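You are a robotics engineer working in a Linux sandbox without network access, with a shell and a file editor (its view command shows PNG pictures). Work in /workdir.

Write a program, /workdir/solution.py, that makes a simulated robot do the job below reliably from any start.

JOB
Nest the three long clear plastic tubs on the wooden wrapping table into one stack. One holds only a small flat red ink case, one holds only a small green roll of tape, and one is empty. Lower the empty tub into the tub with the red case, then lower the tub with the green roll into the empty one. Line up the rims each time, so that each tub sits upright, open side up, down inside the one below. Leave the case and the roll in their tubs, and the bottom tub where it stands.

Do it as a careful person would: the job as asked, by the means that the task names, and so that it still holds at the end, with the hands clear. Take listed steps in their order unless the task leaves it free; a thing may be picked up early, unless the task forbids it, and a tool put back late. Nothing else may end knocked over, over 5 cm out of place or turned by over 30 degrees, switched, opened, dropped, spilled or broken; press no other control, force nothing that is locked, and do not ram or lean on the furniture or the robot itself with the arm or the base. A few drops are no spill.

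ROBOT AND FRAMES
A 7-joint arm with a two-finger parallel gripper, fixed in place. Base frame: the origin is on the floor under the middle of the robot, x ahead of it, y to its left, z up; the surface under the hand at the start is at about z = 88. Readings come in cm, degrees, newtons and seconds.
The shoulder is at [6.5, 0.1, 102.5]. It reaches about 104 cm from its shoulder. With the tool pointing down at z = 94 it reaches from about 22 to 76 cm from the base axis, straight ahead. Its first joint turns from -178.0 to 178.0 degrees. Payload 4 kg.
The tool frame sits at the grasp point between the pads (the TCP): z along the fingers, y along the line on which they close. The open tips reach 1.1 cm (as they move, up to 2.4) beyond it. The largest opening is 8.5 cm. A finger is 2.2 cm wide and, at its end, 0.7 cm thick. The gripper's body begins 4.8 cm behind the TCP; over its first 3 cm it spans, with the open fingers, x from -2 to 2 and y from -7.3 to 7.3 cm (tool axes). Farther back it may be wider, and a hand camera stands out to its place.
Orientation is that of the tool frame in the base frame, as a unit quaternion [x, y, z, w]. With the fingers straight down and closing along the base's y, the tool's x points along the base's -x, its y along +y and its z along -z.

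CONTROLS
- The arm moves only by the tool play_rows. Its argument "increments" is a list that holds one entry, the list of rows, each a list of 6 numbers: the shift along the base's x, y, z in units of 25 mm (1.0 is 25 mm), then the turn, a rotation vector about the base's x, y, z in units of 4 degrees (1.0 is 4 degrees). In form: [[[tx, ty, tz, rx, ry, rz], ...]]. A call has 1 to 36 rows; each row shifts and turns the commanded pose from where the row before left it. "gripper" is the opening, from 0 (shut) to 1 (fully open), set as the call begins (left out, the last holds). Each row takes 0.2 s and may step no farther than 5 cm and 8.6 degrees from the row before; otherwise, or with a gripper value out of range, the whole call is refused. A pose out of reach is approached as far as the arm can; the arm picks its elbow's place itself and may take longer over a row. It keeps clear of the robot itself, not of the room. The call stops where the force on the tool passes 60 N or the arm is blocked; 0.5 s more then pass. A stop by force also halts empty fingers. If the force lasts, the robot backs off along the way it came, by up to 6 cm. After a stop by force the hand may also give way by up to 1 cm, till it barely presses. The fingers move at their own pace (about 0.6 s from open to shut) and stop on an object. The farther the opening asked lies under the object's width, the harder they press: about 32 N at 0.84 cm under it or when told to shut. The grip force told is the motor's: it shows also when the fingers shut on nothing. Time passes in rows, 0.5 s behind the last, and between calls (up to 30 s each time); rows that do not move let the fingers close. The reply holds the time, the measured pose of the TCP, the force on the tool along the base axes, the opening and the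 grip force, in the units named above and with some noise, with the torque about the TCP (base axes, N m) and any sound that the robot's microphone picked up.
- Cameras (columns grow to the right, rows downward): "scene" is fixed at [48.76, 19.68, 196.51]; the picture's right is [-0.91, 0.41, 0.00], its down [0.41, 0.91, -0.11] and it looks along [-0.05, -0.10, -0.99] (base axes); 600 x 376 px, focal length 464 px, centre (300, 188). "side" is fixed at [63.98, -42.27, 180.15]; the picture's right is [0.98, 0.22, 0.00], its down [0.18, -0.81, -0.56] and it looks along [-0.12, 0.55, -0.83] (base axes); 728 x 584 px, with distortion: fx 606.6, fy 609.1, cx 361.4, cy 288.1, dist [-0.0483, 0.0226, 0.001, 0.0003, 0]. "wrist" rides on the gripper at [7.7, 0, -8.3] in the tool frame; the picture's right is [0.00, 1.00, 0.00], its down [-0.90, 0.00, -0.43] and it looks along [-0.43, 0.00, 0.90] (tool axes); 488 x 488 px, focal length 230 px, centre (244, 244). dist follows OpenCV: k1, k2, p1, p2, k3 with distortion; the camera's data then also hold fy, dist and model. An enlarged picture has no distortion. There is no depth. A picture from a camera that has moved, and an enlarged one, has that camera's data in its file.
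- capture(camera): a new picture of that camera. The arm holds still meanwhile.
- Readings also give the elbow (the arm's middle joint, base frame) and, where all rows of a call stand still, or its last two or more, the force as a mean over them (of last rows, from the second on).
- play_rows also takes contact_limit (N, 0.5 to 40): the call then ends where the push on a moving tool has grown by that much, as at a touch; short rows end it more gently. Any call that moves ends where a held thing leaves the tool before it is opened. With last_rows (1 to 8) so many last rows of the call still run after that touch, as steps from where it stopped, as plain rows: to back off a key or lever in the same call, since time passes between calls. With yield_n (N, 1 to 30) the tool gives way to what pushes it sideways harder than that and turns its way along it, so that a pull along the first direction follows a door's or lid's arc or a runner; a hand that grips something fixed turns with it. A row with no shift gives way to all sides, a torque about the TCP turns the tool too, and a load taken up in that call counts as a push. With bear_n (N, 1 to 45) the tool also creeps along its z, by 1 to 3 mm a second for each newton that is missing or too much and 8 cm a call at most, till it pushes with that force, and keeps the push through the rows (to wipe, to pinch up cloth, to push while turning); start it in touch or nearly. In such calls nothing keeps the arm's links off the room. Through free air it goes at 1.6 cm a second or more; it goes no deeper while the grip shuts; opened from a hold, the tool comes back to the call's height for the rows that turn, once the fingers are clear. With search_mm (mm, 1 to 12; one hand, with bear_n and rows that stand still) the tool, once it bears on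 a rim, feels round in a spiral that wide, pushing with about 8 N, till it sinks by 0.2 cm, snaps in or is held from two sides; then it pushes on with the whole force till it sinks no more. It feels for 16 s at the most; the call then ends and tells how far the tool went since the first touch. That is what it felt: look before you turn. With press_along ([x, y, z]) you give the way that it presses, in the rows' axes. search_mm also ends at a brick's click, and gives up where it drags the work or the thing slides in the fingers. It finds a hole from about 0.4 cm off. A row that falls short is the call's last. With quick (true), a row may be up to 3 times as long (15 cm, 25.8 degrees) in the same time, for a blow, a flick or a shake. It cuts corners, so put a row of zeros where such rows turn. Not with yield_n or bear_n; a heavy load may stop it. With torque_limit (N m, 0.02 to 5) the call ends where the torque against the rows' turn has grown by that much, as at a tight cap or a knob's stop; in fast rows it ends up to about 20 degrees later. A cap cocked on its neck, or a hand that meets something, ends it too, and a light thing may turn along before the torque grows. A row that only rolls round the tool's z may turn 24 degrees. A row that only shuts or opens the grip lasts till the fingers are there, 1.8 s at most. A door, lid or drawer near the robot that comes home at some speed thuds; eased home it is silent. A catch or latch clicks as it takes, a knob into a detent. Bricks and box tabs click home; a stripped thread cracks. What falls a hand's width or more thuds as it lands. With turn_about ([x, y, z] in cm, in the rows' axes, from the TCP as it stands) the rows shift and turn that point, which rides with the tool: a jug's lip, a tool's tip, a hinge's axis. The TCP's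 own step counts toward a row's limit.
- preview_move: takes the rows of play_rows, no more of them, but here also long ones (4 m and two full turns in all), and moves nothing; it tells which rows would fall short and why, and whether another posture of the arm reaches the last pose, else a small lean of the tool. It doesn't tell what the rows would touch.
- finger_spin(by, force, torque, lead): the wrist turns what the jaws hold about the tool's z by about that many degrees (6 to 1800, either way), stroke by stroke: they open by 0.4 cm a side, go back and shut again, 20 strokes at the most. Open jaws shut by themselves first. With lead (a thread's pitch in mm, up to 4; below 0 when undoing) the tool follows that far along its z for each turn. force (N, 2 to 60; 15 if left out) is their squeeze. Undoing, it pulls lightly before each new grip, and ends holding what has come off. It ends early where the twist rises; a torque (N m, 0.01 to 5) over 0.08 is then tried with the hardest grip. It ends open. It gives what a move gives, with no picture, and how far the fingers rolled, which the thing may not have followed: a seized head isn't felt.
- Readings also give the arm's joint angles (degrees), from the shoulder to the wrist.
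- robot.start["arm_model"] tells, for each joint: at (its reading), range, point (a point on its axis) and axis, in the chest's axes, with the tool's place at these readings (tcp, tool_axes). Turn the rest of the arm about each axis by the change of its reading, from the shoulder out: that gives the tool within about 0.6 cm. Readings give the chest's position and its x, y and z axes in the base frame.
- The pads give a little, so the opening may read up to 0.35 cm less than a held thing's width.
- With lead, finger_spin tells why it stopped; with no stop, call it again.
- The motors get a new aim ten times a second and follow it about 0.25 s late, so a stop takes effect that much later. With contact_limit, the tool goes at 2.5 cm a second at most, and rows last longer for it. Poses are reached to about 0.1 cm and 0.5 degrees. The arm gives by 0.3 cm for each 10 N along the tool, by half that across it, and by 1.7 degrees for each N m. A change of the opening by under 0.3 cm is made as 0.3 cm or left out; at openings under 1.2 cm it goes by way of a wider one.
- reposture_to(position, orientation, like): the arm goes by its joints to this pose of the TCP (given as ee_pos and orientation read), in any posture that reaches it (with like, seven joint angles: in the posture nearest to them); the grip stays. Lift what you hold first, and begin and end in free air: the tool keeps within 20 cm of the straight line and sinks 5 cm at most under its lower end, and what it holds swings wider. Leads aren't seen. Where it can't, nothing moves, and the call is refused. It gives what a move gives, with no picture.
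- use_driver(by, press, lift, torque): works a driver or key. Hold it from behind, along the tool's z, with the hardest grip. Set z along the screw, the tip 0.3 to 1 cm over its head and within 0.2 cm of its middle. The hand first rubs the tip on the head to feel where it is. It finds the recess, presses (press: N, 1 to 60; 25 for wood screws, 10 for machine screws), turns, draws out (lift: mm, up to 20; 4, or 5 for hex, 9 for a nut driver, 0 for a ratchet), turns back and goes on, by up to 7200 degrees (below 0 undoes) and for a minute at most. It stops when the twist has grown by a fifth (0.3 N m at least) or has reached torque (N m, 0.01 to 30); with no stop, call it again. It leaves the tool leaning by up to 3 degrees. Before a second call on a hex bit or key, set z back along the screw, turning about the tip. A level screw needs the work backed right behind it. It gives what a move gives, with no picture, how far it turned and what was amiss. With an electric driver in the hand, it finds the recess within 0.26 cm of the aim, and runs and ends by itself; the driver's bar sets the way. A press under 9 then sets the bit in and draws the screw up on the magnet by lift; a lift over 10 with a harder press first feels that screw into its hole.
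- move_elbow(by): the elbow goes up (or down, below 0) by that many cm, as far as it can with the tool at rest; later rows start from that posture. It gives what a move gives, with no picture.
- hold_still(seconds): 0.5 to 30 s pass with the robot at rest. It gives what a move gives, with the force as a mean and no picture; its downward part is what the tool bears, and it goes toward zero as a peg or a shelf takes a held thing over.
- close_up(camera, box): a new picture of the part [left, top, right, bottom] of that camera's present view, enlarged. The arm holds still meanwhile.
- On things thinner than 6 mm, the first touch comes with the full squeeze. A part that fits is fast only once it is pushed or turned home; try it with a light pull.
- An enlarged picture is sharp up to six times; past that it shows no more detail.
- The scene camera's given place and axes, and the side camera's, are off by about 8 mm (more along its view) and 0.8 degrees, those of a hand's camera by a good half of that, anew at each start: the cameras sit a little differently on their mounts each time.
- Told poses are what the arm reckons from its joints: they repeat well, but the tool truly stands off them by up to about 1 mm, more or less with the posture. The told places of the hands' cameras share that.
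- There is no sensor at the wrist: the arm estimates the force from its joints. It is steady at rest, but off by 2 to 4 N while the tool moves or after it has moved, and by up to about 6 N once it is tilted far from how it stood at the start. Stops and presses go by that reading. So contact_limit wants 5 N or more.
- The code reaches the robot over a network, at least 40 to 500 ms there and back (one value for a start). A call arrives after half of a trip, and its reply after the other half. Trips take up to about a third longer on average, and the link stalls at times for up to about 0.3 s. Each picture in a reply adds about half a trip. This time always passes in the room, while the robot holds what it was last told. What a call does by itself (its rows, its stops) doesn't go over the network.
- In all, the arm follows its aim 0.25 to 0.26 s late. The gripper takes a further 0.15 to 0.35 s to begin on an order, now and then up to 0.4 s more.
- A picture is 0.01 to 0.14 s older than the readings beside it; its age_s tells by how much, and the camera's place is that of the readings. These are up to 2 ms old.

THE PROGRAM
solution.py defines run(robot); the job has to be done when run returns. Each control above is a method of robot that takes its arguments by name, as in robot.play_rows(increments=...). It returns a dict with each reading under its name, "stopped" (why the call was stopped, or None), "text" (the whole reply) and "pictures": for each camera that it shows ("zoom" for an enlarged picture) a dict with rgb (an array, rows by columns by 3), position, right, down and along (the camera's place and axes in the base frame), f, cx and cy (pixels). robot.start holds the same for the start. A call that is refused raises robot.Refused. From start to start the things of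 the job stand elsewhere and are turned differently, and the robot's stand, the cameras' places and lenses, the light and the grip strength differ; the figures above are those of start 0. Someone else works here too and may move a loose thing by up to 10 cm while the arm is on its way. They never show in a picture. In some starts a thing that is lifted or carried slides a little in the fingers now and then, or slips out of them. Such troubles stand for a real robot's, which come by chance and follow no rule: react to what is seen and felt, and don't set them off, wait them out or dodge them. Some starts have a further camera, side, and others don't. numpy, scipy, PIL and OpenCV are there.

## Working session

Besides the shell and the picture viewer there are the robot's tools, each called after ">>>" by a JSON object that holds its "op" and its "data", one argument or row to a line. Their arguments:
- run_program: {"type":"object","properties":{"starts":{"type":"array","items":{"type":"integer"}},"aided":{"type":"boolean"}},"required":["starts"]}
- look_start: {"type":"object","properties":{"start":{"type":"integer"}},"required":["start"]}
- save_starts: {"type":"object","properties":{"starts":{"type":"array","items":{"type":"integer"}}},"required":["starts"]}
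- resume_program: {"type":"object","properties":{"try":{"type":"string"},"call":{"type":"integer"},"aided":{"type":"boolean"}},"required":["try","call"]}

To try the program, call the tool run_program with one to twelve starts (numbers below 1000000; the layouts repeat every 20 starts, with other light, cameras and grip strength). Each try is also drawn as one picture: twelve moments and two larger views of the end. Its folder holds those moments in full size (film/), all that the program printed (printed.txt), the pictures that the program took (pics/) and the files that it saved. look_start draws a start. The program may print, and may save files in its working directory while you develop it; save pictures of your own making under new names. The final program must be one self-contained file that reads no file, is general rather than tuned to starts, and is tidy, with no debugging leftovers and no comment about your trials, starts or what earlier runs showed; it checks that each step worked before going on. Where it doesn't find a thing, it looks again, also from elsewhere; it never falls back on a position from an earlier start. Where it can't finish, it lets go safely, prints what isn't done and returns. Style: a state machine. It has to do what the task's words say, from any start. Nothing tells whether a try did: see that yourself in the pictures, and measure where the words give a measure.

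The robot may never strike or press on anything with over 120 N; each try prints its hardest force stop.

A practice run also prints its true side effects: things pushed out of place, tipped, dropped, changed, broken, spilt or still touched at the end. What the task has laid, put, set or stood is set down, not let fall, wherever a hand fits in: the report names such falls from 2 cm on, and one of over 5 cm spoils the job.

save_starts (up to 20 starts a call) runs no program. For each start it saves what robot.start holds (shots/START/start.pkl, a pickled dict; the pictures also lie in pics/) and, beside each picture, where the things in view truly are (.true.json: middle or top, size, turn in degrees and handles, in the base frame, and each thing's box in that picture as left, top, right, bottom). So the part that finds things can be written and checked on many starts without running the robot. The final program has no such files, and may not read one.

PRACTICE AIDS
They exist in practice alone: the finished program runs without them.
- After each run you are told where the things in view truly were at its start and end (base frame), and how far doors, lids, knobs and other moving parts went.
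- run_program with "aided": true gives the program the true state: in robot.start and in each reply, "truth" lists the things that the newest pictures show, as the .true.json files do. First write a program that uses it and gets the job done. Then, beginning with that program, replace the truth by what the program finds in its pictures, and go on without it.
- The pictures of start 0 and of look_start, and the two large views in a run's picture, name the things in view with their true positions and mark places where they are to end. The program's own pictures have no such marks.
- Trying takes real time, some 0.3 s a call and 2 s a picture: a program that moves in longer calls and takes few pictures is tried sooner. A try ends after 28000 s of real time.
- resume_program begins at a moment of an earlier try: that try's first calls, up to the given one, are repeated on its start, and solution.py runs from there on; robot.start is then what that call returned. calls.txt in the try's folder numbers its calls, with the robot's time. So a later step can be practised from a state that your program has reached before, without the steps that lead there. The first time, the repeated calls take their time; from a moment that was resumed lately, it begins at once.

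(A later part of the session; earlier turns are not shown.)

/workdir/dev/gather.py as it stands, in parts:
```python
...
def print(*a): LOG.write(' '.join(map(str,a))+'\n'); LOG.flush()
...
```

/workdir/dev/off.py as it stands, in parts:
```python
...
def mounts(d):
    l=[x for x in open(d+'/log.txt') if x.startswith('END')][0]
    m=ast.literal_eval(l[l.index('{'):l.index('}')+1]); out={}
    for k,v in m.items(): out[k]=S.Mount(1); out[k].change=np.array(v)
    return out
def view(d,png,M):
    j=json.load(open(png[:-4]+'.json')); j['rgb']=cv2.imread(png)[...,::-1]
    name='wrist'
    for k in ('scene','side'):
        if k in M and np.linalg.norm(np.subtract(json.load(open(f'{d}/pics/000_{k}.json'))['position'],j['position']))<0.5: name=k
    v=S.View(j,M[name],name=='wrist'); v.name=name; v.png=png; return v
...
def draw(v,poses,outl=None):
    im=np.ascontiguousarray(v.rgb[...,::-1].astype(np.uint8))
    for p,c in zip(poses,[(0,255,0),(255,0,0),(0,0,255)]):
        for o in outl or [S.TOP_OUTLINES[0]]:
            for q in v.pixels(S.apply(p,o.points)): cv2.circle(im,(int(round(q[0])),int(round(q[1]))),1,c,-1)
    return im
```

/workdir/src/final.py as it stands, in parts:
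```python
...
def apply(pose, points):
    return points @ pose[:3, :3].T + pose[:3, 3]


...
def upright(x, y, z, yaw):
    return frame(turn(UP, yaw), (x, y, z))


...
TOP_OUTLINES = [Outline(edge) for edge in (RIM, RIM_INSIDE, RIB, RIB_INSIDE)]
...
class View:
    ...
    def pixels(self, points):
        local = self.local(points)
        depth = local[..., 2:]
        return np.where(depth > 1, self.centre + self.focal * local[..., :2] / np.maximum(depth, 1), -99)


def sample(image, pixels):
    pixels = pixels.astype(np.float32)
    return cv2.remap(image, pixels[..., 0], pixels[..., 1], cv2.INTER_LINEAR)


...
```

>>> {"op": "run_program", "data": {
  "starts": [100,101,102,103,104,105,106,107,108,109,110,111],
  "aided": true
}}

```text
start 100: the program ran to its end; ended at 120 s after 105 calls; force stops 0; side effects: none; picture: runs/021_start100/film.png
truly, at the start (base frame, cm): felt tote middle [66.3, -10.5, 94.5], turned 159.0 degrees; scrap tote top [44.8, 13.6, 88.5], turned 56.0 degrees; lace tote middle [32.5, 32.5, 94.5], turned -135.0 degrees; felt tote top [66.3, -10.5, 88.5], turned 159.0 degrees; scrap tote middle [44.8, 13.6, 94.5], turned 56.0 degrees; ink case middle [44.8, 13.6, 89.4], turned 56.0 degrees
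truly, at the end (base frame, cm): felt tote middle [44.8, 13.6, 99.9], turned -124.0 degrees; scrap tote top [44.8, 13.6, 88.5], turned 56.0 degrees; lace tote middle [44.8, 13.6, 105.4], turned -124.0 degrees; felt tote top [44.8, 13.6, 93.9], turned -124.0 degrees; paper tape roll middle [44.8, 13.7, 100.2], turned -124.0 degrees; scrap tote middle [44.8, 13.6, 94.5], turned 56.0 degrees; ink case middle [44.8, 13.6, 89.4], turned 56.0 degrees; ribbon reel middle [65.7, 39.3, 146.4], turned -50.0 degrees; ribbon reel middle [74.3, 33.1, 147.0], turned -48.0 degrees; washers drawer middle [70.3, 45.7, 123.3], slid to 0.0 (shut 0.0, open 10.5); fuses drawer middle [70.3, 45.7, 118.7], slid to 0.0 (shut 0.0, open 10.5); ribbon reel middle [60.1, 48.1, 145.9], turned -50.0 degrees; ribbon reel middle [79.6, 25.6, 146.4], turned -44.0 degrees; screws drawer middle [65.2, 50.8, 123.3], slid to -0.0 (shut 0.0, open 10.5); screw eyes drawer middle [70.3, 45.7, 114.1], slid to 0.0 (shut 0.0, open 10.5); key rings drawer middle [65.2, 50.8, 118.7], slid to 0.0 (shut 0.0, open 10.5)
truly, parts that move: hand vacuum power button slides from 0 (shut) to 2 (open) mm: -0 at the start, -0 to -0 on the way, -0 at the end; bulbs drawer slides from 0 (shut) to 105 (open) mm: 0 at the start, 0 to 0 on the way, 0 at the end; anchors drawer slides from 0 (shut) to 105 (open) mm: -0 at the start, -0 to -0 on the way, -0 at the end; hinges drawer slides from 0 (shut) to 105 (open) mm: -0 at the start, -0 to -0 on the way, -0 at the end; felt pads drawer slides from 0 (shut) to 105 (open) mm: 0 at the start, 0 to 0 on the way, 0 at the end; corks drawer slides from 0 (shut) to 105 (open) mm: 0 at the start, 0 to 0 on the way, 0 at the end; screw eyes drawer slides from 0 (shut) to 105 (open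) mm: 0 at the start, 0 to 0 on the way, 0 at the end; fuses drawer slides from 0 (shut) to 105 (open) mm: 0 at the start, 0 to 0 on the way, 0 at the end
The three tubs are nested.

start 101: the program ran to its end; ended at 158 s after 106 calls; force stops 0; side effects: none; picture: runs/021_start101/film.png
truly, at the start (base frame, cm): felt tote middle [71.3, -8.4, 94.5], turned -46.0 degrees; scrap tote top [48.2, 20.2, 88.5], turned 42.0 degrees; lace tote middle [32.5, 32.5, 94.5], turned -135.0 degrees; felt tote top [71.3, -8.4, 88.5], turned -46.0 degrees; scrap tote middle [48.2, 20.2, 94.5], turned 42.0 degrees; ink case middle [48.2, 20.2, 89.4], turned 42.0 degrees
truly, at the end (base frame, cm): felt tote middle [48.0, 20.1, 99.9], turned 42.0 degrees; scrap tote top [48.0, 20.1, 88.5], turned 42.0 degrees; lace tote middle [48.0, 20.1, 105.4], turned -138.0 degrees; felt tote top [48.0, 20.1, 93.9], turned 42.0 degrees; paper tape roll middle [49.8, 18.3, 100.2], turned -140.0 degrees; scrap tote middle [48.0, 20.1, 94.5], turned 42.0 degrees; ribbon reel middle [65.7, 39.3, 146.4], turned -50.0 degrees; ink case middle [48.0, 20.1, 89.4], turned 42.0 degrees; ribbon reel middle [60.1, 48.1, 145.9], turned -50.0 degrees; ribbon reel middle [74.3, 33.1, 147.0], turned -48.0 degrees; ribbon reel middle [51.9, 52.9, 146.4], turned -43.0 degrees; ribbon reel middle [79.6, 25.6, 146.4], turned -44.0 degrees; staples drawer middle [70.3, 45.7, 109.5], slid to 0.0 (shut 0.0, open 10.5); clips drawer middle [65.2, 50.8, 109.5], slid to 0.0 (shut 0.0, open 10.5); spare keys drawer middle [70.3, 45.7, 104.9], slid to 0.0 (shut 0.0, open 10.5)
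truly, parts that move: hand vacuum power button slides from 0 (shut) to 2 (open) mm: -0 at the start, -0 to -0 on the way, -0 at the end; staples drawer slides from 0 (shut) to 105 (open) mm: 0 at the start, 0 to 0 on the way, 0 at the end; clips drawer slides from 0 (shut) to 105 (open) mm: 0 at the start, 0 to 0 on the way, 0 at the end; spare keys drawer slides from 0 (shut) to 105 (open) mm: 0 at the start, 0 to 0 on the way, 0 at the end; rivets drawer slides from 0 (shut) to 105 (open) mm: 0 at the start, 0 to 0 on the way, 0 at the end; pegs drawer slides from 0 (shut) to 105 (open) mm: 0 at the start, 0 to 0 on the way, 0 at the end; pom poms drawer slides from 0 (shut) to 105 (open) mm: 0 at the start, 0 to 0 on the way, 0 at the end; hearts drawer slides from 0 (shut) to 105 (open) mm: -0 at the start, -0 to -0 on the way, -0 at the end
The three tubs are nested.

start 102: the program ran to its end; ended at 123 s after 110 calls; force stops 0; side effects: none; picture: runs/021_start102/film.png
truly, at the start (base frame, cm): felt tote middle [73.3, 1.3, 94.5], turned 133.0 degrees; scrap tote top [48.9, 13.8, 88.5], turned 44.0 degrees; lace tote middle [32.3, 36.0, 94.5], turned 34.0 degrees; felt tote top [73.3, 1.3, 88.5], turned 133.0 degrees; scrap tote middle [48.9, 13.8, 94.5], turned 44.0 degrees; ink case middle [48.9, 13.8, 89.4], turned 44.0 degrees; paper tape roll middle [32.3, 36.0, 89.3], turned 34.0 degrees; hand vacuum power button middle [86.7, 10.2, 103.2], slid to -0.0 (shut 0.0, open 0.2); dust cloth middle [73.3, 35.3, 88.1], its own corners [[89.2, 35.1, 88.1], [74.1, 50.9, 88.1], [58.1, 35.8, 88.1], [73.1, 20.0, 88.1]], 100% lying open
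truly, at the end (base frame, cm): felt tote middle [48.6, 13.6, 100.0], turned -136.0 degrees; scrap tote top [48.6, 13.6, 88.5], turned 44.0 degrees; lace tote middle [48.6, 13.5, 105.4], turned 44.0 degrees; felt tote top [48.6, 13.6, 93.9], turned -136.0 degrees; paper tape roll middle [47.3, 14.6, 100.2], turned 46.0 degrees; scrap tote middle [48.6, 13.6, 94.5], turned 44.0 degrees; ink case middle [48.6, 13.6, 89.4], turned 44.0 degrees; ribbon reel middle [62.1, 42.8, 146.4], turned -50.0 degrees; ribbon reel middle [76.0, 29.1, 146.4], turned -44.0 degrees; ribbon reel middle [70.8, 36.7, 147.0], turned -48.0 degrees; washers drawer middle [66.8, 49.2, 123.3], slid to 0.0 (shut 0.0, open 10.5); fuses drawer middle [66.8, 49.2, 118.7], slid to 0.0 (shut 0.0, open 10.5); wood beads drawer middle [82.0, 33.9, 123.3], slid to 0.0 (shut 0.0, open 10.5)
truly, parts that move: hand vacuum power button slides from 0 (shut) to 2 (open) mm: -0 at the start, -0 to -0 on the way, -0 at the end; ear wires drawer slides from 0 (shut) to 105 (open) mm: 0 at the start, 0 to 0 on the way, 0 at the end; wood beads drawer slides from 0 (shut) to 105 (open) mm: 0 at the start, 0 to 0 on the way, 0 at the end; wire drawer slides from 0 (shut) to 105 (open) mm: -0 at the start, -0 to -0 on the way, -0 at the end; pom poms drawer slides from 0 (shut) to 105 (open) mm: 0 at the start, 0 to 0 on the way, 0 at the end; head pins drawer slides from 0 (shut) to 105 (open) mm: 0 at the start, 0 to 0 on the way, 0 at the end; glass beads drawer slides from 0 (shut) to 105 (open) mm: 0 at the start, 0 to 0 on the way, 0 at the end; cones drawer slides from 0 (shut) to 105 (open) mm: 0 at the start, 0 to 0 on the way, 0 at the end
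The three tubs are nested.

start 103: the program ran to its end; ended at 223 s after 156 calls; force stops 0; side effects: none; picture: runs/021_start103/film.png
truly, at the start (base frame, cm): felt tote middle [69.6, -7.4, 94.5], turned -173.0 degrees; scrap tote top [46.7, 18.4, 88.5], turned -135.0 degrees; lace tote middle [32.0, 35.6, 94.5], turned 52.0 degrees; felt tote top [69.6, -7.4, 88.5], turned -173.0 degrees; scrap tote middle [46.7, 18.4, 94.5], turned -135.0 degrees
truly, at the end (base frame, cm): felt tote middle [46.6, 18.3, 99.9], turned -135.0 degrees; scrap tote top [46.6, 18.3, 88.5], turned -135.0 degrees; lace tote middle [46.6, 18.3, 105.4], turned 45.0 degrees; felt tote top [46.6, 18.3, 93.9], turned -135.0 degrees; paper tape roll middle [46.6, 18.2, 100.2], turned 45.0 degrees; scrap tote middle [46.6, 18.3, 94.5], turned -135.0 degrees; ink case middle [46.6, 18.3, 89.4], turned -135.0 degrees; ribbon reel middle [70.8, 36.7, 147.0], turned -48.0 degrees; washers drawer middle [66.8, 49.2, 123.3], slid to 0.0 (shut 0.0, open 10.5); ribbon reel middle [76.0, 29.1, 146.4], turned -44.0 degrees; fuses drawer middle [66.8, 49.2, 118.7], slid to 0.0 (shut 0.0, open 10.5); ear wire packet middle [80.3, 32.2, 118.2], turned 9.0 degrees; screws drawer middle [61.7, 54.3, 123.3], slid to -0.0 (shut 0.0, open 10.5); screw eyes drawer middle [66.8, 49.2, 114.1], slid to 0.0 (shut 0.0, open 10.5); wire packet middle [80.3, 32.2, 113.6], turned 63.0 degrees; key rings drawer middle [61.7, 54.3, 118.7], slid to 0.0 (shut 0.0, open 10.5)
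truly, parts that move: screw eyes drawer slides from 0 (shut) to 105 (open) mm: 0 at the start, 0 to 0 on the way, 0 at the end; fuses drawer slides from 0 (shut) to 105 (open) mm: 0 at the start, 0 to 0 on the way, 0 at the end; staples drawer slides from 0 (shut) to 105 (open) mm: 0 at the start, 0 to 0 on the way, 0 at the end; washers drawer slides from 0 (shut) to 105 (open) mm: 0 at the start, 0 to 0 on the way, 0 at the end; spare keys drawer slides from 0 (shut) to 105 (open) mm: 0 at the start, 0 to 0 on the way, 0 at the end; wire drawer slides from 0 (shut) to 105 (open) mm: -0 at the start, -0 to -0 on the way, -0 at the end; hinges drawer slides from 0 (shut) to 105 (open) mm: -0 at the start, -0 to -0 on the way, -0 at the end; felt pads drawer slides from 0 (shut) to 105 (open) mm: 0 at the start, 0 to 0 on the way, 0 at the end
The three tubs are nested.

start 104: the program ran to its end; ended at 115 s after 111 calls; force stops 0; side effects: none; picture: runs/021_start104/film.png
truly, at the start (base frame, cm): felt tote middle [67.9, -2.8, 94.5], turned -135.0 degrees; scrap tote top [49.2, 11.9, 88.5], turned 62.0 degrees; lace tote middle [32.5, 32.5, 94.5], turned -135.0 degrees; felt tote top [67.9, -2.8, 88.5], turned -135.0 degrees; scrap tote middle [49.2, 11.9, 94.5], turned 62.0 degrees; ink case middle [49.2, 11.9, 89.4], turned 62.0 degrees; paper tape roll middle [32.5, 32.5, 89.3], turned -135.0 degrees
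truly, at the end (base frame, cm): felt tote middle [49.1, 11.7, 99.9], turned -118.0 degrees; scrap tote top [49.1, 11.7, 88.5], turned 62.0 degrees; lace tote middle [49.1, 11.7, 105.4], turned -118.0 degrees; felt tote top [49.1, 11.7, 93.9], turned -118.0 degrees; paper tape roll middle [49.2, 11.7, 100.2], turned -121.0 degrees; scrap tote middle [49.1, 11.7, 94.5], turned 62.0 degrees; ink case middle [49.1, 11.7, 89.4], turned 62.0 degrees; ribbon reel middle [65.7, 39.3, 146.4], turned -50.0 degrees; ribbon reel middle [74.3, 33.1, 147.0], turned -48.0 degrees; ribbon reel middle [79.6, 25.6, 146.4], turned -44.0 degrees; fuses drawer middle [70.3, 45.7, 118.7], slid to 0.0 (shut 0.0, open 10.5); ribbon reel middle [60.1, 48.1, 145.9], turned -50.0 degrees; screw eyes drawer middle [70.3, 45.7, 114.1], slid to 0.0 (shut 0.0, open 10.5); ear wires drawer middle [85.6, 30.4, 118.7], slid to 0.0 (shut 0.0, open 10.5); key rings drawer middle [65.2, 50.8, 118.7], slid to 0.0 (shut 0.0, open 10.5)
truly, parts that move: hand vacuum power button slides from 0 (shut) to 2 (open) mm: -0 at the start, -0 to -0 on the way, -0 at the end; wire drawer slides from 0 (shut) to 105 (open) mm: -0 at the start, -0 to -0 on the way, -0 at the end; ear wires drawer slides from 0 (shut) to 105 (open) mm: 0 at the start, 0 to 0 on the way, 0 at the end; cones drawer slides from 0 (shut) to 105 (open) mm: 0 at the start, 0 to 0 on the way, 0 at the end; head pins drawer slides from 0 (shut) to 105 (open) mm: 0 at the start, 0 to 0 on the way, 0 at the end; pom poms drawer slides from 0 (shut) to 105 (open) mm: 0 at the start, 0 to 0 on the way, 0 at the end; googly eyes drawer slides from 0 (shut) to 105 (open) mm: 0 at the start, 0 to 0 on the way, 0 at the end; screw eyes drawer slides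 from 0 (shut) to 105 (open) mm: 0 at the start, 0 to 0 on the way, 0 at the end
The three tubs are nested.

start 105: the program ran to its end; ended at 114 s after 106 calls; force stops 0; side effects: none; picture: runs/021_start105/film.png
truly, at the start (base frame, cm): felt tote middle [69.7, -8.3, 94.5], turned -41.0 degrees; scrap tote top [41.2, 20.9, 88.5], turned -135.0 degrees; lace tote middle [25.5, 32.5, 94.5], turned -135.0 degrees; felt tote top [69.7, -8.3, 88.5], turned -41.0 degrees; scrap tote middle [41.2, 20.9, 94.5], turned -135.0 degrees; ink case middle [41.2, 20.9, 89.4], turned -135.0 degrees; fuses drawer middle [63.2, 45.7, 118.7], slid to 0.0 (shut 0.0, open 10.5); screw eyes drawer middle [63.2, 45.7, 114.1], slid to 0.0 (shut 0.0, open 10.5); washers drawer middle [63.2, 45.7, 123.3], slid to 0.0 (shut 0.0, open 10.5); spare key packet middle [61.4, 43.9, 104.4], turned 171.0 degrees; staples drawer middle [63.2, 45.7, 109.5], slid to 0.0 (shut 0.0, open 10.5); key rings drawer middle [58.1, 50.8, 118.7], slid to 0.0 (shut 0.0, open 10.5); paper tape roll middle [25.5, 32.5, 89.3], turned -135.0 degrees; knobs drawer middle [58.1, 50.8, 114.1], slid to 0.0 (shut 0.0, open 10.5); screws drawer middle [58.1, 50.8, 123.3], slid to -0.0 (shut 0.0, open 10.5); ear wires drawer middle [78.5, 30.4, 118.7], slid to 0.0 (shut 0.0, open 10.5)
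truly, at the end (base frame, cm): felt tote middle [41.0, 20.8, 99.9], turned 45.0 degrees; scrap tote top [41.0, 20.8, 88.5], turned -135.0 degrees; lace tote middle [41.0, 20.8, 105.4], turned -135.0 degrees; felt tote top [41.0, 20.8, 93.9], turned 45.0 degrees; paper tape roll middle [41.0, 20.8, 100.2], turned -135.0 degrees; ribbon reel middle [58.6, 39.3, 146.4], turned -50.0 degrees; scrap tote middle [41.0, 20.8, 94.5], turned -135.0 degrees; washers drawer middle [63.2, 45.7, 123.3], slid to 0.0 (shut 0.0, open 10.5); fuses drawer middle [63.2, 45.7, 118.7], slid to 0.0 (shut 0.0, open 10.5); screws drawer middle [58.1, 50.8, 123.3], slid to -0.0 (shut 0.0, open 10.5); ink case middle [41.0, 20.8, 89.4], turned -135.0 degrees; ribbon reel middle [67.3, 33.1, 147.0], turned -48.0 degrees; key rings drawer middle [58.1, 50.8, 118.7], slid to 0.0 (shut 0.0, open 10.5); screw eyes drawer middle [63.2, 45.7, 114.1], slid to 0.0 (shut 0.0, open 10.5); knobs drawer middle [58.1, 50.8, 114.1], slid to 0.0 (shut 0.0, open 10.5); cup hooks drawer middle [53.0, 55.9, 123.3], slid to 0.0 (shut 0.0, open 10.5)
truly, parts that move: fuses drawer slides from 0 (shut) to 105 (open) mm: 0 at the start, 0 to 0 on the way, 0 at the end; screw eyes drawer slides from 0 (shut) to 105 (open) mm: 0 at the start, 0 to 0 on the way, 0 at the end; washers drawer slides from 0 (shut) to 105 (open) mm: 0 at the start, 0 to 0 on the way, 0 at the end; staples drawer slides from 0 (shut) to 105 (open) mm: 0 at the start, 0 to 0 on the way, 0 at the end; key rings drawer slides from 0 (shut) to 105 (open) mm: 0 at the start, 0 to 0 on the way, 0 at the end; knobs drawer slides from 0 (shut) to 105 (open) mm: 0 at the start, 0 to 0 on the way, 0 at the end; screws drawer slides from 0 (shut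) to 105 (open) mm: -0 at the start, -0 to -0 on the way, -0 at the end; ear wires drawer slides from 0 (shut) to 105 (open) mm: 0 at the start, 0 to 0 on the way, 0 at the end
The three tubs are nested.

start 106: the program ran to its end; ended at 121 s after 107 calls; force stops 0; side effects: none; picture: runs/021_start106/film.png
truly, at the start (base frame, cm): felt tote middle [56.9, -1.8, 94.5], turned -99.0 degrees; scrap tote top [39.6, 18.4, 88.5], turned -135.0 degrees; lace tote middle [21.9, 36.1, 94.5], turned -135.0 degrees; felt tote top [56.9, -1.8, 88.5], turned -99.0 degrees; scrap tote middle [39.6, 18.4, 94.5], turned -135.0 degrees; ink case middle [39.6, 18.4, 89.4], turned -135.0 degrees
truly, at the end (base frame, cm): felt tote middle [39.4, 18.2, 99.9], turned -135.0 degrees; scrap tote top [39.4, 18.2, 88.5], turned -135.0 degrees; lace tote middle [39.4, 18.2, 105.4], turned -135.0 degrees; felt tote top [39.4, 18.2, 93.9], turned -135.0 degrees; paper tape roll middle [39.4, 18.2, 100.2], turned -135.0 degrees; scrap tote middle [39.4, 18.2, 94.5], turned -135.0 degrees; ribbon reel middle [55.1, 42.8, 146.4], turned -50.0 degrees; ink case middle [39.4, 18.2, 89.4], turned -135.0 degrees; ribbon reel middle [63.7, 36.7, 147.0], turned -48.0 degrees; ribbon reel middle [68.9, 29.1, 146.4], turned -44.0 degrees; fuses drawer middle [59.7, 49.2, 118.7], slid to 0.0 (shut 0.0, open 10.5); ribbon reel middle [49.5, 51.6, 145.9], turned -50.0 degrees; screw eyes drawer middle [59.7, 49.2, 114.1], slid to 0.0 (shut 0.0, open 10.5); key rings drawer middle [54.6, 54.3, 118.7], slid to 0.0 (shut 0.0, open 10.5); ear wires drawer middle [75.0, 33.9, 118.7], slid to 0.0 (shut 0.0, open 10.5); staples drawer middle [59.7, 49.2, 109.5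], slid to 0.0 (shut 0.0, open 10.5)
truly, parts that move: hand vacuum power button slides from 0 (shut) to 2 (open) mm: -0 at the start, -0 to -0 on the way, -0 at the end; fuses drawer slides from 0 (shut) to 105 (open) mm: 0 at the start, 0 to 0 on the way, 0 at the end; screw eyes drawer slides from 0 (shut) to 105 (open) mm: 0 at the start, 0 to 0 on the way, 0 at the end; staples drawer slides from 0 (shut) to 105 (open) mm: 0 at the start, 0 to 0 on the way, 0 at the end; spare keys drawer slides from 0 (shut) to 105 (open) mm: 0 at the start, 0 to 0 on the way, 0 at the end; key rings drawer slides from 0 (shut) to 105 (open) mm: 0 at the start, 0 to 0 on the way, 0 at the end; knobs drawer slides from 0 (shut) to 105 (open) mm: 0 at the start, 0 to 0 on the way, 0 at the end; ear wires drawer slides from 0 (shut) to 105 (open) mm: 0 at the start, 0 to 0 on the way, 0 at the end
The three tubs are nested.

start 107: the program ran to its end; ended at 129 s after 106 calls; force stops 0; side effects: none; picture: runs/021_start107/film.png
truly, at the start (base frame, cm): felt tote middle [59.7, -4.9, 94.5], turned 29.0 degrees; scrap tote top [36.7, 24.1, 88.5], turned -133.0 degrees; lace tote middle [21.9, 36.1, 94.5], turned -135.0 degrees; felt tote top [59.7, -4.9, 88.5], turned 29.0 degrees
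truly, at the end (base frame, cm): felt tote middle [36.5, 24.2, 99.9], turned 46.0 degrees; scrap tote top [36.5, 24.2, 88.5], turned -134.0 degrees; lace tote middle [36.5, 24.2, 105.4], turned -134.0 degrees; felt tote top [36.5, 24.2, 93.9], turned 46.0 degrees; paper tape roll middle [36.5, 24.2, 100.2], turned -134.0 degrees; scrap tote middle [36.5, 24.2, 94.5], turned -134.0 degrees; ribbon reel middle [55.1, 42.8, 146.4], turned -50.0 degrees; ink case middle [36.5, 24.2, 89.4], turned -134.0 degrees; fuses drawer middle [59.7, 49.2, 118.7], slid to 0.0 (shut 0.0, open 10.5); ribbon reel middle [49.5, 51.6, 145.9], turned -50.0 degrees; ribbon reel middle [63.7, 36.7, 147.0], turned -48.0 degrees; key rings drawer middle [54.6, 54.3, 118.7], slid to 0.0 (shut 0.0, open 10.5); screw eyes drawer middle [59.7, 49.2, 114.1], slid to 0.0 (shut 0.0, open 10.5); ribbon reel middle [41.3, 56.4, 146.4], turned -43.0 degrees; knobs drawer middle [54.6, 54.3, 114.1], slid to 0.0 (shut 0.0, open 10.5); ribbon reel middle [68.9, 29.1, 146.4], turned -44.0 degrees
truly, parts that move: hinges drawer slides from 0 (shut) to 105 (open) mm: -0 at the start, -0 to -0 on the way, -0 at the end; felt pads drawer slides from 0 (shut) to 105 (open) mm: 0 at the start, 0 to 0 on the way, 0 at the end; bulbs drawer slides from 0 (shut) to 105 (open) mm: 0 at the start, 0 to 0 on the way, 0 at the end; anchors drawer slides from 0 (shut) to 105 (open) mm: -0 at the start, -0 to -0 on the way, -0 at the end; dowels drawer slides from 0 (shut) to 105 (open) mm: 0 at the start, 0 to 0 on the way, 0 at the end; corks drawer slides from 0 (shut) to 105 (open) mm: 0 at the start, 0 to 0 on the way, 0 at the end; knobs drawer slides from 0 (shut) to 105 (open) mm: 0 at the start, 0 to 0 on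 the way, 0 at the end; screw eyes drawer slides from 0 (shut) to 105 (open) mm: 0 at the start, 0 to 0 on the way, 0 at the end
The three tubs are nested.

start 108: the program ran to its end; ended at 115 s after 107 calls; force stops 0; side effects: none; picture: runs/021_start108/film.png
truly, at the start (base frame, cm): felt tote middle [73.5, -4.0, 94.5], turned 65.0 degrees; scrap tote top [50.2, 21.9, 88.5], turned -135.0 degrees; lace tote middle [32.7, 36.5, 94.5], turned 43.0 degrees; felt tote top [73.5, -4.0, 88.5], turned 65.0 degrees; scrap tote middle [50.2, 21.9, 94.5], turned -135.0 degrees; ink case middle [50.2, 21.9, 89.4], turned -135.0 degrees; paper tape roll middle [32.7, 36.5, 89.3], turned 43.0 degrees
truly, at the end (base frame, cm): felt tote middle [50.2, 22.0, 99.9], turned 45.0 degrees; scrap tote top [50.2, 22.0, 88.5], turned -135.0 degrees; lace tote middle [50.1, 22.0, 105.4], turned 45.0 degrees; felt tote top [50.2, 22.0, 93.9], turned 45.0 degrees; paper tape roll middle [50.1, 22.0, 100.2], turned 45.0 degrees; scrap tote middle [50.2, 22.0, 94.5], turned -135.0 degrees; ink case middle [50.2, 22.0, 89.4], turned -135.0 degrees; ribbon reel middle [65.7, 46.4, 146.4], turned -50.0 degrees; ribbon reel middle [74.3, 40.2, 147.0], turned -48.0 degrees; washers drawer middle [70.3, 52.8, 123.3], slid to 0.0 (shut 0.0, open 10.5); fuses drawer middle [70.3, 52.8, 118.7], slid to 0.0 (shut 0.0, open 10.5); ribbon reel middle [60.1, 55.2, 145.9], turned -50.0 degrees; screws drawer middle [65.2, 57.8, 123.3], slid to -0.0 (shut 0.0, open 10.5); screw eyes drawer middle [70.3, 52.8, 114.1], slid to 0.0 (shut 0.0, open 10.5); key rings drawer middle [65.2, 57.8, 118.7], slid to 0.0 (shut 0.0, open 10.5); wood beads drawer middle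 [85.6, 37.5, 123.3], slid to 0.0 (shut 0.0, open 10.5)
truly, parts that move: hand vacuum power button slides from 0 (shut) to 2 (open) mm: -0 at the start, -0 to -0 on the way, -0 at the end; screw eyes drawer slides from 0 (shut) to 105 (open) mm: 0 at the start, 0 to 0 on the way, 0 at the end; fuses drawer slides from 0 (shut) to 105 (open) mm: 0 at the start, 0 to 0 on the way, 0 at the end; staples drawer slides from 0 (shut) to 105 (open) mm: 0 at the start, 0 to 0 on the way, 0 at the end; washers drawer slides from 0 (shut) to 105 (open) mm: 0 at the start, 0 to 0 on the way, 0 at the end; spare keys drawer slides from 0 (shut) to 105 (open) mm: 0 at the start, 0 to 0 on the way, 0 at the end; knobs drawer slides from 0 (shut) to 105 (open) mm: 0 at the start, 0 to 0 on the way, 0 at the end; key rings drawer slides from 0 (shut) to 105 (open) mm: 0 at the start, 0 to 0 on the way, 0 at the end
The three tubs are nested.

start 109: the program ran to its end; ended at 118 s after 108 calls; force stops 0; side effects: none; picture: runs/021_start109/film.png
truly, at the start (base frame, cm): felt tote middle [68.7, -10.2, 94.5], turned 54.0 degrees; scrap tote top [46.7, 18.4, 88.5], turned -135.0 degrees; lace tote middle [31.0, 34.3, 94.5], turned -130.0 degrees; felt tote top [68.7, -10.2, 88.5], turned 54.0 degrees; scrap tote middle [46.7, 18.4, 94.5], turned -135.0 degrees; ink case middle [46.7, 18.4, 89.4], turned -135.0 degrees
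truly, at the end (base frame, cm): felt tote middle [46.6, 18.4, 100.0], turned 46.0 degrees; scrap tote top [46.6, 18.4, 88.5], turned -134.0 degrees; lace tote middle [46.6, 18.4, 105.4], turned -134.0 degrees; felt tote top [46.6, 18.4, 93.9], turned 46.0 degrees; paper tape roll middle [46.6, 18.4, 100.2], turned -134.0 degrees; scrap tote middle [46.6, 18.4, 94.5], turned -134.0 degrees; ink case middle [46.6, 18.4, 89.4], turned -134.0 degrees; ribbon reel middle [70.8, 36.7, 147.0], turned -48.0 degrees; washers drawer middle [66.8, 49.2, 123.3], slid to 0.0 (shut 0.0, open 10.5); wooden bead middle [80.3, 32.2, 123.1], turned -45.0 degrees; fuses drawer middle [66.8, 49.2, 118.7], slid to 0.0 (shut 0.0, open 10.5); ear wire packet middle [80.3, 32.2, 118.2], turned 9.0 degrees; screws drawer middle [61.7, 54.3, 123.3], slid to -0.0 (shut 0.0, open 10.5); screw eyes drawer middle [66.8, 49.2, 114.1], slid to 0.0 (shut 0.0, open 10.5); key rings drawer middle [61.7, 54.3, 118.7], slid to 0.0 (shut 0.0, open 10.5); wire packet middle [80.3, 32.2, 113.6], turned 63.0 degrees
truly, parts that move: hand vacuum power button slides from 0 (shut) to 2 (open) mm: -0 at the start, -0 to -0 on the way, -0 at the end; screw eyes drawer slides from 0 (shut) to 105 (open) mm: 0 at the start, 0 to 0 on the way, 0 at the end; fuses drawer slides from 0 (shut) to 105 (open) mm: 0 at the start, 0 to 0 on the way, 0 at the end; staples drawer slides from 0 (shut) to 105 (open) mm: 0 at the start, 0 to 0 on the way, 0 at the end; washers drawer slides from 0 (shut) to 105 (open) mm: 0 at the start, 0 to 0 on the way, 0 at the end; hinges drawer slides from 0 (shut) to 105 (open) mm: -0 at the start, -0 to -0 on the way, -0 at the end; felt pads drawer slides from 0 (shut) to 105 (open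) mm: 0 at the start, 0 to 0 on the way, 0 at the end; knobs drawer slides from 0 (shut) to 105 (open) mm: 0 at the start, 0 to 0 on the way, 0 at the end
The three tubs are nested.

start 110: the program ran to its end; ended at 124 s after 107 calls; force stops 0; side effects: none; picture: runs/021_start110/film.png
truly, at the start (base frame, cm): felt tote middle [72.1, -5.9, 94.5], turned -53.0 degrees; scrap tote top [52.5, 14.2, 88.5], turned -133.0 degrees; lace tote middle [29.0, 36.1, 94.5], turned -135.0 degrees; felt tote top [72.1, -5.9, 88.5], turned -53.0 degrees; scrap tote middle [52.5, 14.2, 94.5], turned -133.0 degrees; ink case middle [52.5, 14.2, 89.4], turned -133.0 degrees
truly, at the end (base frame, cm): felt tote middle [52.6, 13.8, 99.9], turned 47.0 degrees; scrap tote top [52.6, 13.8, 88.5], turned -133.0 degrees; lace tote middle [52.6, 13.8, 105.4], turned -133.0 degrees; felt tote top [52.6, 13.8, 93.9], turned 47.0 degrees; paper tape roll middle [52.6, 13.8, 100.2], turned -133.0 degrees; scrap tote middle [52.6, 13.8, 94.5], turned -133.0 degrees; ink case middle [52.6, 13.9, 89.4], turned -133.0 degrees; ribbon reel middle [76.0, 29.1, 146.4], turned -44.0 degrees; ribbon reel middle [62.1, 42.8, 146.4], turned -50.0 degrees; ribbon reel middle [70.8, 36.7, 147.0], turned -48.0 degrees; fuse packet middle [65.0, 47.4, 118.2], turned 36.0 degrees; wood beads drawer middle [82.0, 33.9, 123.3], slid to 0.0 (shut 0.0, open 10.5); ear wires drawer middle [82.0, 33.9, 118.7], slid to 0.0 (shut 0.0, open 10.5); washers drawer middle [66.8, 49.2, 123.3], slid to 0.0 (shut 0.0, open 10.5); screw packet middle [59.9, 52.5, 122.8], turned -18.0 degrees; fuses drawer middle [66.8, 49.2, 118.7], slid to 0.0 (shut 0.0, open 10.5)
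truly, parts that move: hand vacuum power button slides from 0 (shut) to 2 (open) mm: -0 at the start, -0 to -0 on the way, -0 at the end; wire drawer slides from 0 (shut) to 105 (open) mm: -0 at the start, -0 to -0 on the way, -0 at the end; ear wires drawer slides from 0 (shut) to 105 (open) mm: 0 at the start, 0 to 0 on the way, 0 at the end; pom poms drawer slides from 0 (shut) to 105 (open) mm: 0 at the start, 0 to 0 on the way, 0 at the end; wood beads drawer slides from 0 (shut) to 105 (open) mm: 0 at the start, 0 to 0 on the way, 0 at the end; screw eyes drawer slides from 0 (shut) to 105 (open) mm: 0 at the start, 0 to 0 on the way, 0 at the end; fuses drawer slides from 0 (shut) to 105 (open) mm: 0 at the start, 0 to 0 on the way, 0 at the end; hearts drawer slides from 0 (shut) to 105 (open) mm: -0 at the start, -0 to -0 on the way, -0 at the end
The three tubs are nested.

start 111: the program ran to its end; ended at 123 s after 107 calls; force stops 0; side effects: none; picture: runs/021_start111/film.png
truly, at the start (base frame, cm): felt tote middle [69.6, 1.0, 94.5], turned 125.0 degrees; scrap tote top [48.6, 21.9, 88.5], turned -129.0 degrees; lace tote middle [29.0, 43.1, 94.5], turned -135.0 degrees; felt tote top [69.6, 1.0, 88.5], turned 125.0 degrees; scrap tote middle [48.6, 21.9, 94.5], turned -129.0 degrees; ink case middle [48.6, 21.9, 89.4], turned -129.0 degrees
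truly, at the end (base frame, cm): felt tote middle [48.6, 21.8, 99.9], turned -128.0 degrees; scrap tote top [48.6, 21.8, 88.5], turned -128.0 degrees; lace tote middle [48.6, 21.8, 105.4], turned -128.0 degrees; felt tote top [48.6, 21.8, 93.9], turned -128.0 degrees; paper tape roll middle [48.6, 21.8, 100.2], turned -128.0 degrees; scrap tote middle [48.6, 21.8, 94.5], turned -128.0 degrees; ink case middle [48.6, 21.8, 89.4], turned -128.0 degrees; ribbon reel middle [62.1, 49.9, 146.4], turned -50.0 degrees; ribbon reel middle [76.0, 36.2, 146.4], turned -44.0 degrees; ribbon reel middle [70.8, 43.8, 147.0], turned -48.0 degrees; washers drawer middle [66.8, 56.3, 123.3], slid to 0.0 (shut 0.0, open 10.5); fuses drawer middle [66.8, 56.3, 118.7], slid to 0.0 (shut 0.0, open 10.5); wood beads drawer middle [82.0, 41.0, 123.3], slid to 0.0 (shut 0.0, open 10.5); ear wires drawer middle [82.0, 41.0, 118.7], slid to 0.0 (shut 0.0, open 10.5); screw eyes drawer middle [66.8, 56.3, 114.1], slid to 0.0 (shut 0.0, open 10.5)
truly, parts that move: hand vacuum power button slides from 0 (shut) to 2 (open) mm: -0 at the start, -0 to -0 on the way, -0 at the end; screw eyes drawer slides from 0 (shut) to 105 (open) mm: 0 at the start, 0 to 0 on the way, 0 at the end; fuses drawer slides from 0 (shut) to 105 (open) mm: 0 at the start, 0 to 0 on the way, 0 at the end; staples drawer slides from 0 (shut) to 105 (open) mm: 0 at the start, 0 to 0 on the way, 0 at the end; washers drawer slides from 0 (shut) to 105 (open) mm: 0 at the start, 0 to 0 on the way, 0 at the end; wire drawer slides from 0 (shut) to 105 (open) mm: -0 at the start, -0 to -0 on the way, -0 at the end; ear wires drawer slides from 0 (shut) to 105 (open) mm: 0 at the start, 0 to 0 on the way, 0 at the end;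 pom poms drawer slides from 0 (shut) to 105 (open) mm: 0 at the start, 0 to 0 on the way, 0 at the end
The three tubs are nested.
```

```bash
cd /workdir && python3 dev/summ.py 021
```

```text
021_start100 120s Sv Ca f a g l c A A e s r v f a g l c A A e s r v | -0.1,-0.1,-1 0.0,0.0,0 | slide 0.3 -0.0 | dz 5.4 10.9 red moved 0.0 []  
021_start101 157s Sv Ca f a g l c A A e s r v f a g l c A A e s r v | -0.1,-0.0,0 -0.1,0.1,0 | slide 0.0 0.5 | dz 5.4 10.9 red moved 0.2 []  
021_start102 123s Sv Ca f a g l c A A e s r v f a g l c A A e s r v | -0.3,-0.0,1 -0.1,-0.0,0 | slide 0.5 0.6 | dz 5.5 10.9 red moved 0.4 []  
021_start103 222s Sv Ca f a g l c A A e s r v f a g l c A A e s r v | 0.2,0.1,0 0.0,0.0,0 | slide 0.0 0.3 | dz 5.4 10.9 red moved 0.1 []  
021_start104 115s Sv Ca f a(10,0) g l c A A e s r v f a g l c A A e s r v | -0.1,-0.2,0 -0.0,0.1,0 | slide -0.0 0.1 | dz 5.4 10.9 red moved 0.2 []  
021_start105 114s Sv Ca f a g l c A A e s r v f a(20,0) g l c A A e s r v | 0.1,-0.0,0 0.1,-0.1,0 | slide -0.0 -0.1 | dz 5.4 10.9 red moved 0.2 []  
021_start106 121s Sv Ca f a g l c A A e s r v f a(20,0) g l c A A e s r v | 0.4,-0.1,0 -0.1,-0.1,1 | slide 0.2 0.6 | dz 5.4 10.9 red moved 0.3 []  
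021_start107 129s Sv Ca f a g l c A A e s r v f a(20,0) g l c A A e s r v | 0.1,-0.1,-1 0.1,-0.1,1 | slide 0.7 0.5 | dz 5.4 10.9 red moved 0.2 []  
021_start108 115s Sv Ca f a g l c A A e s r v f a g l c A A e s r v | -0.0,-0.1,0 0.1,-0.2,0 | slide 0.2 0.6 | dz 5.4 10.9 red moved 0.1 []  
021_start109 118s Sv Ca f a g l c A A e s r v f a g l c A A e s r v | 0.1,-0.0,0 0.1,-0.1,1 | slide 0.1 0.0 | dz 5.5 10.9 red moved 0.1 []  
021_start110 124s Sv Ca f a g l c A A e s r v f a g l c A A e s r v | 0.1,0.1,0 0.1,0.2,0 | slide -0.2 -0.0 | dz 5.4 10.9 red moved 0.4 []  
021_start111 123s Sv Ca f a g l c A A e s r v f a g l c A A e s r v | 0.1,-0.0,1 0.1,-0.0,0 | slide 0.0 -0.1 | dz 5.4 10.9 red moved 0.1 []  
```

```bash
cd /workdir && grep -v preview runs/021_start103/log.txt | cut -c1-170 | awk '/STATE calibrate/{exit} 1' | head -70; echo; grep -v preview runs/021_start101/log.txt | cut -c1-170 | awk '/STATE calibrate/{exit} 1' | head -40
```

```text
STATE prepare 
   1 play 0.9 [41.27, -19.09, 114.75] F [-0.6, -0.2, -0.3] w 8.53 [-9, 12, 26, 75, -5, 94, -146]  
        truth {'empty': ([69.6, -7.4, 94.5], -173.0, 0), 'green': ([32.0, 35.6, 94.5], 52.0, 0), 'red': ([46.7, 18.4, 94.5], -135.0, 0)}
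   2 play 2.1 [41.31, -19.06, 120.0] F [0.5, 0.1, -1.6] w 8.53 [-10, 13, 26, 64, -6, 104, -146]  
   3 repo 10.6 [45.37, -20.93, 119.98] F [-0.5, -1.4, -2.3] w 8.53 [-27, 12, 3, 66, -2, 93, 4]  
STATE survey 
   8 play 18.4 [43.85, 16.11, 116.11] F [1.9, -1.7, -2.8] w 8.53 [10, 15, -18, 69, 5, 97, -7]  
        truth {'roll': ([32.0, 35.6, 89.3], 52.0, 0)}
      locate 1 [ 46.9  18.  100.7] 44.8 138 0.97   red err [0.15 0.46 0.34] 0.2 tilt 0.4/0
      contents red
   11 play 21.9 [29.84, 32.59, 116.28] F [-0.7, 0.2, -0.7] w 8.53 [32, 14, -30, 70, 7, 97, -13]  
      locate 1 [ 32.4  35.4 100.7] 51.6 134 0.99   green err [-0.08  0.44  0.31] 0.4 tilt 0.3/0
      contents green
   14 play 27.6 [55.51, -7.5, 116.06] F [1.6, -0.7, -0.4] w 8.53 [-13, 28, -8, 48, 4, 104, -1]  
      locate 1 [ 69.7  -7.9 100.8] 6.9 103 1.0   empty err [-0.05  0.54  0.22] 0.1 tilt 0.5/0
      contents None
   20 play 32.0 [49.72, -0.13, 125.41] F [1.3, -3.2, -3.0] w 8.53 [-8, 14, -12, 53, 3, 103, -2]  
   26 play 38.8 [55.67, -6.5, 116.19] F [-0.1, 0.4, -4.1] w 8.53 [-12, 28, -8, 49, 4, 103, -1]  
      locate 1 [ 69.7  -7.9 100.8] 6.9 105 1.0   empty err [-0.05  0.52  0.21] 0.1 tilt 0.4/0
      contents None
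   30 play 44.3 [41.21, 28.15, 125.47] F [1.7, -1.0, -0.7] w 8.53 [23, 17, -28, 50, 11, 105, 20]  
   36 play 53.2 [55.28, -8.62, 116.18] F [-0.9, -0.9, -2.0] w 8.53 [-16, 28, -14, 48, 6, 104, 28]  
      locate 1 [ 69.9  -7.8 100.8] 6.9 104 0.99   empty err [-0.25  0.43  0.19] 0.1 tilt 0.4/0
      contents None
   39 play 62.4 [-5.33, 37.69, 116.25] F [2.7, -1.3, -1.8] w 8.53 [63, 22, -69, 71, 22, 100, 3]  
      locate None
   43 play 66.9 [17.2, 46.71, 125.37] F [-1.0, -0.5, -1.8] w 8.53 [55, 26, -51, 43, 26, 109, -20]  
   49 play 77.0 [55.41, -7.52, 116.13] F [2.1, -2.1, -0.6] w 8.53 [-23, 30, -32, 48, 16, 104, -8]  
      locate 1 [ 69.7  -7.9 100.8] 6.9 102 0.99   empty err [-0.02  0.53  0.23] 0.1 tilt 0.5/0
      contents None
   52 play 86.4 [-11.43, 36.19, 116.13] F [1.2, -1.2, -2.0] w 8.53 [71, 31, -84, 70, 32, 104, -38]  
      locate None
   56 play 95.5 [42.87, -19.48, 124.79] F [0.8, -1.4, -0.4] w 8.53 [-71, 23, -76, 57, 27, 107, -45]  
   57 play 96.9 [41.09, -28.07, 125.45] F [-0.7, 0.3, -1.3] w 8.53 [-73, 26, -72, 50, 31, 109, -46]  
   63 play 105.1 [55.7, -6.32, 114.32] F [-1.5, -1.0, -0.9] w 8.53 [-54, 26, -76, 78, 35, 77, -57]  
      locate 1 [ 69.5  -7.9 100.7] 6.8 153 0.99   empty err [0.21 0.54 0.32] 0.2 tilt 0.5/0
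      contents empty

STATE prepare 
   1 play 1.1 [36.77, -7.66, 117.82] F [0.0, -0.3, 0.0] w 8.52 [-5, 1, 9, 82, 0, 98, -166]  
        truth {'empty': ([71.3, -8.4, 94.5], -46.0, 0), 'green': ([32.5, 32.5, 94.5], -135.0, 0), 'red': ([48.2, 20.2, 94.5], 42.0, 0)}
   2 play 2.2 [36.78, -7.64, 119.97] F [0.4, -0.9, 1.3] w 8.52 [-5, 1, 9, 77, 0, 102, -166]  
   3 repo 11.7 [48.96, -10.21, 119.99] F [2.0, -1.3, -0.7] w 8.52 [-14, 11, -1, 67, 0, 92, 2]  
STATE survey 
   8 play 17.8 [55.62, -6.37, 113.06] F [1.9, -1.2, 0.6] w 8.52 [-11, 5, -4, 94, 0, 52, 1]  
      locate 1 [ 71.5  -8.6 100.9] 133.3 135 0.98   empty err [0.23 0.03 0.08] 0.7 tilt 0.3/0
      contents empty
   11 play 22.5 [45.2, 19.55, 116.11] F [1.2, -0.7, 0.1] w 8.52 [15, 19, -18, 64, 6, 98, -8]  
        truth {'roll': ([32.5, 32.5, 89.3], -135.0, 0)}
      locate 1 [ 48.3  20.1 100.9] 41.5 125 0.93   red err [-0.    0.15  0.13] 0.5 tilt 0.2/0
      contents red
   14 play 26.6 [30.29, 31.18, 116.22] F [0.3, -0.2, -0.1] w 8.52 [32, 13, -28, 72, 6, 96, -12]  
      locate 1 [ 32.6  32.5 100.9] 44.7 127 0.93   green err [-0.07  0.1   0.14] 0.3 tilt 0.2/0
      contents green
```

View /workdir/runs/021_start103/film.png

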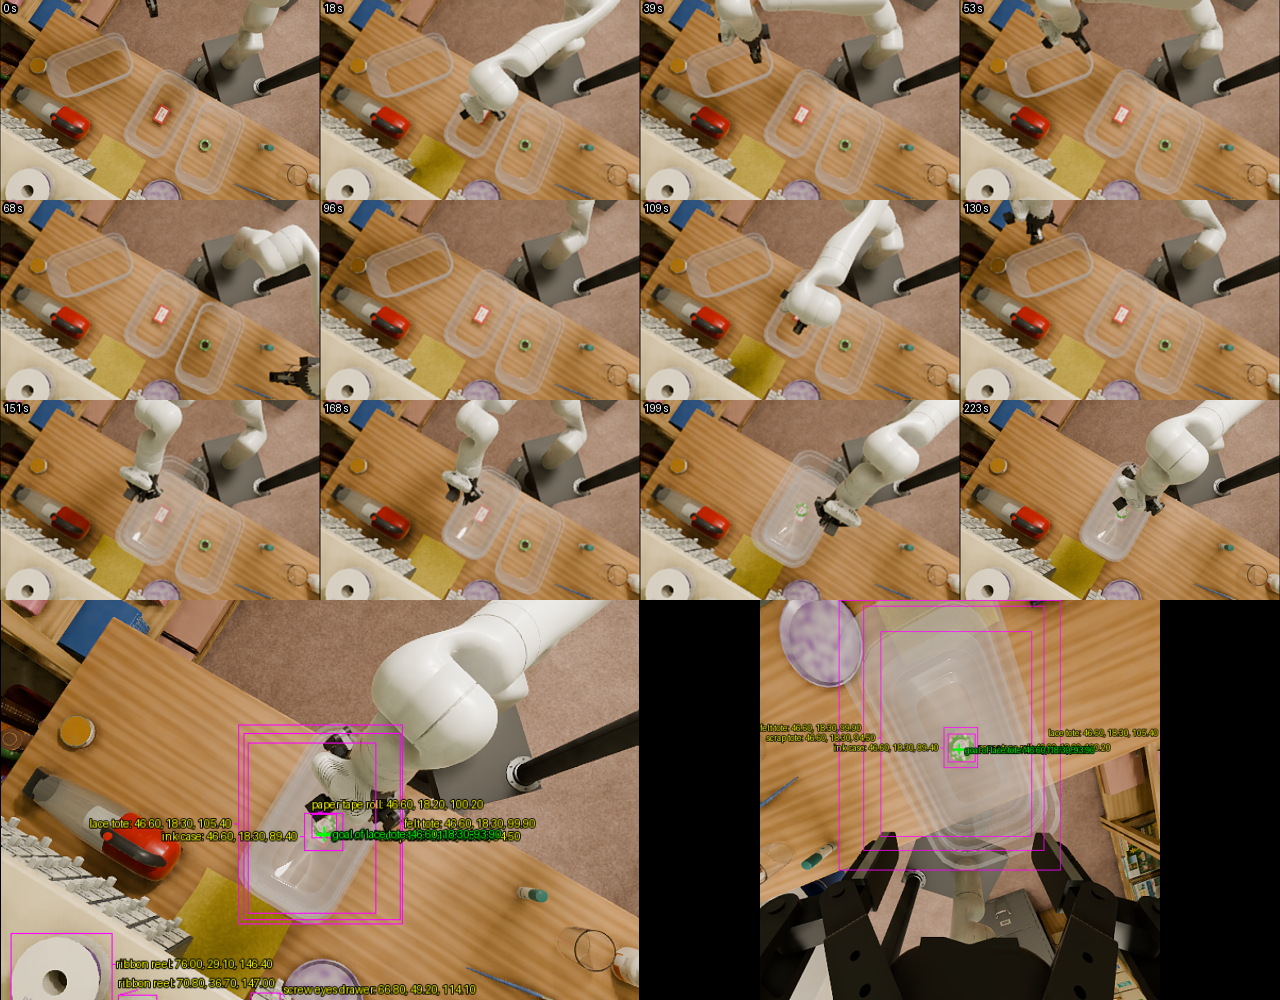

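```bash
cd /workdir && ls runs/021_start103/pics | head -40; cat dev/off.py
```

```text
000_scene.json
000_scene.png
000_side.json
000_side.png
000_wrist.json
000_wrist.png
005_zoom.json
005_zoom.png
006_zoom.json
006_zoom.png
007_zoom.json
007_zoom.png
011_zoom.json
011_zoom.png
014_zoom.json
014_zoom.png
018_zoom.json
018_zoom.png
024_zoom.json
024_zoom.png
025_zoom.json
025_zoom.png
027_zoom.json
027_zoom.png
028_zoom.json
028_zoom.png
032_zoom.json
032_zoom.png
037_zoom.json
037_zoom.png
038_zoom.json
038_zoom.png
039_zoom.json
039_zoom.png
040_zoom.json
040_zoom.png
044_zoom.json
044_zoom.png
048_zoom.json
048_zoom.png
import sys,re,json,ast,glob,time,importlib.util,numpy as np,cv2
sp=importlib.util.spec_from_file_location('S','/workdir/src/final.py'); S=importlib.util.module_from_spec(sp); sp.loader.exec_module(S)
def mounts(d):
    l=[x for x in open(d+'/log.txt') if x.startswith('END')][0]
    m=ast.literal_eval(l[l.index('{'):l.index('}')+1]); out={}
    for k,v in m.items(): out[k]=S.Mount(1); out[k].change=np.array(v)
    return out
def view(d,png,M):
    j=json.load(open(png[:-4]+'.json')); j['rgb']=cv2.imread(png)[...,::-1]
    name='wrist'
    for k in ('scene','side'):
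        if k in M and np.linalg.norm(np.subtract(json.load(open(f'{d}/pics/000_{k}.json'))['position'],j['position']))<0.5: name=k
    v=S.View(j,M[name],name=='wrist'); v.name=name; v.png=png; return v
def truth(d):
    th={}
    for l in open(d+'/log.txt'):
        if l.strip().startswith('truth'): th.update(ast.literal_eval(l.strip()[6:]))
    return th
def pics(d): return sorted(glob.glob(d+'/pics/*zoom.png'))
def draw(v,poses,outl=None):
    im=np.ascontiguousarray(v.rgb[...,::-1].astype(np.uint8))
    for p,c in zip(poses,[(0,255,0),(255,0,0),(0,0,255)]):
        for o in outl or [S.TOP_OUTLINES[0]]:
            for q in v.pixels(S.apply(p,o.points)): cv2.circle(im,(int(round(q[0])),int(round(q[1]))),1,c,-1)
    return im
```

```bash
cd /workdir && cat > dev/q1.py <<'E'
exec(open('/workdir/dev/off.py').read())
d='/workdir/runs/021_start103'; M=mounts(d)
v=view(d,d+'/pics/018_zoom.png',M)
tub=S.upright(69.7,-7.9,101,6.9)
im=draw(v,[tub],[S.TOP_OUTLINES[0]])
im[v.usable<0.5]=im[v.usable<0.5]//2+np.array([100,0,100],np.uint8)
x, y = np.meshgrid(np.arange(-13, 13, 1), np.arange(-6, 6, 1))
px=v.pixels(S.apply(tub,np.dstack([x,y,np.full_like(x,1.5-13,dtype=float)])))
for q in px.reshape(-1,2): cv2.circle(im,(int(q[0]),int(q[1])),1,(255,0,0),-1)
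cv2.imwrite('/workdir/dev/a.png',np.hstack([v.rgb[...,::-1].astype(np.uint8),im]))
print(v.rgb.shape,(S.sample(v.usable,px)>0.99).mean())
E
python3 dev/q1.py
```

```text
(488, 488, 3) 0.7692307692307693
```

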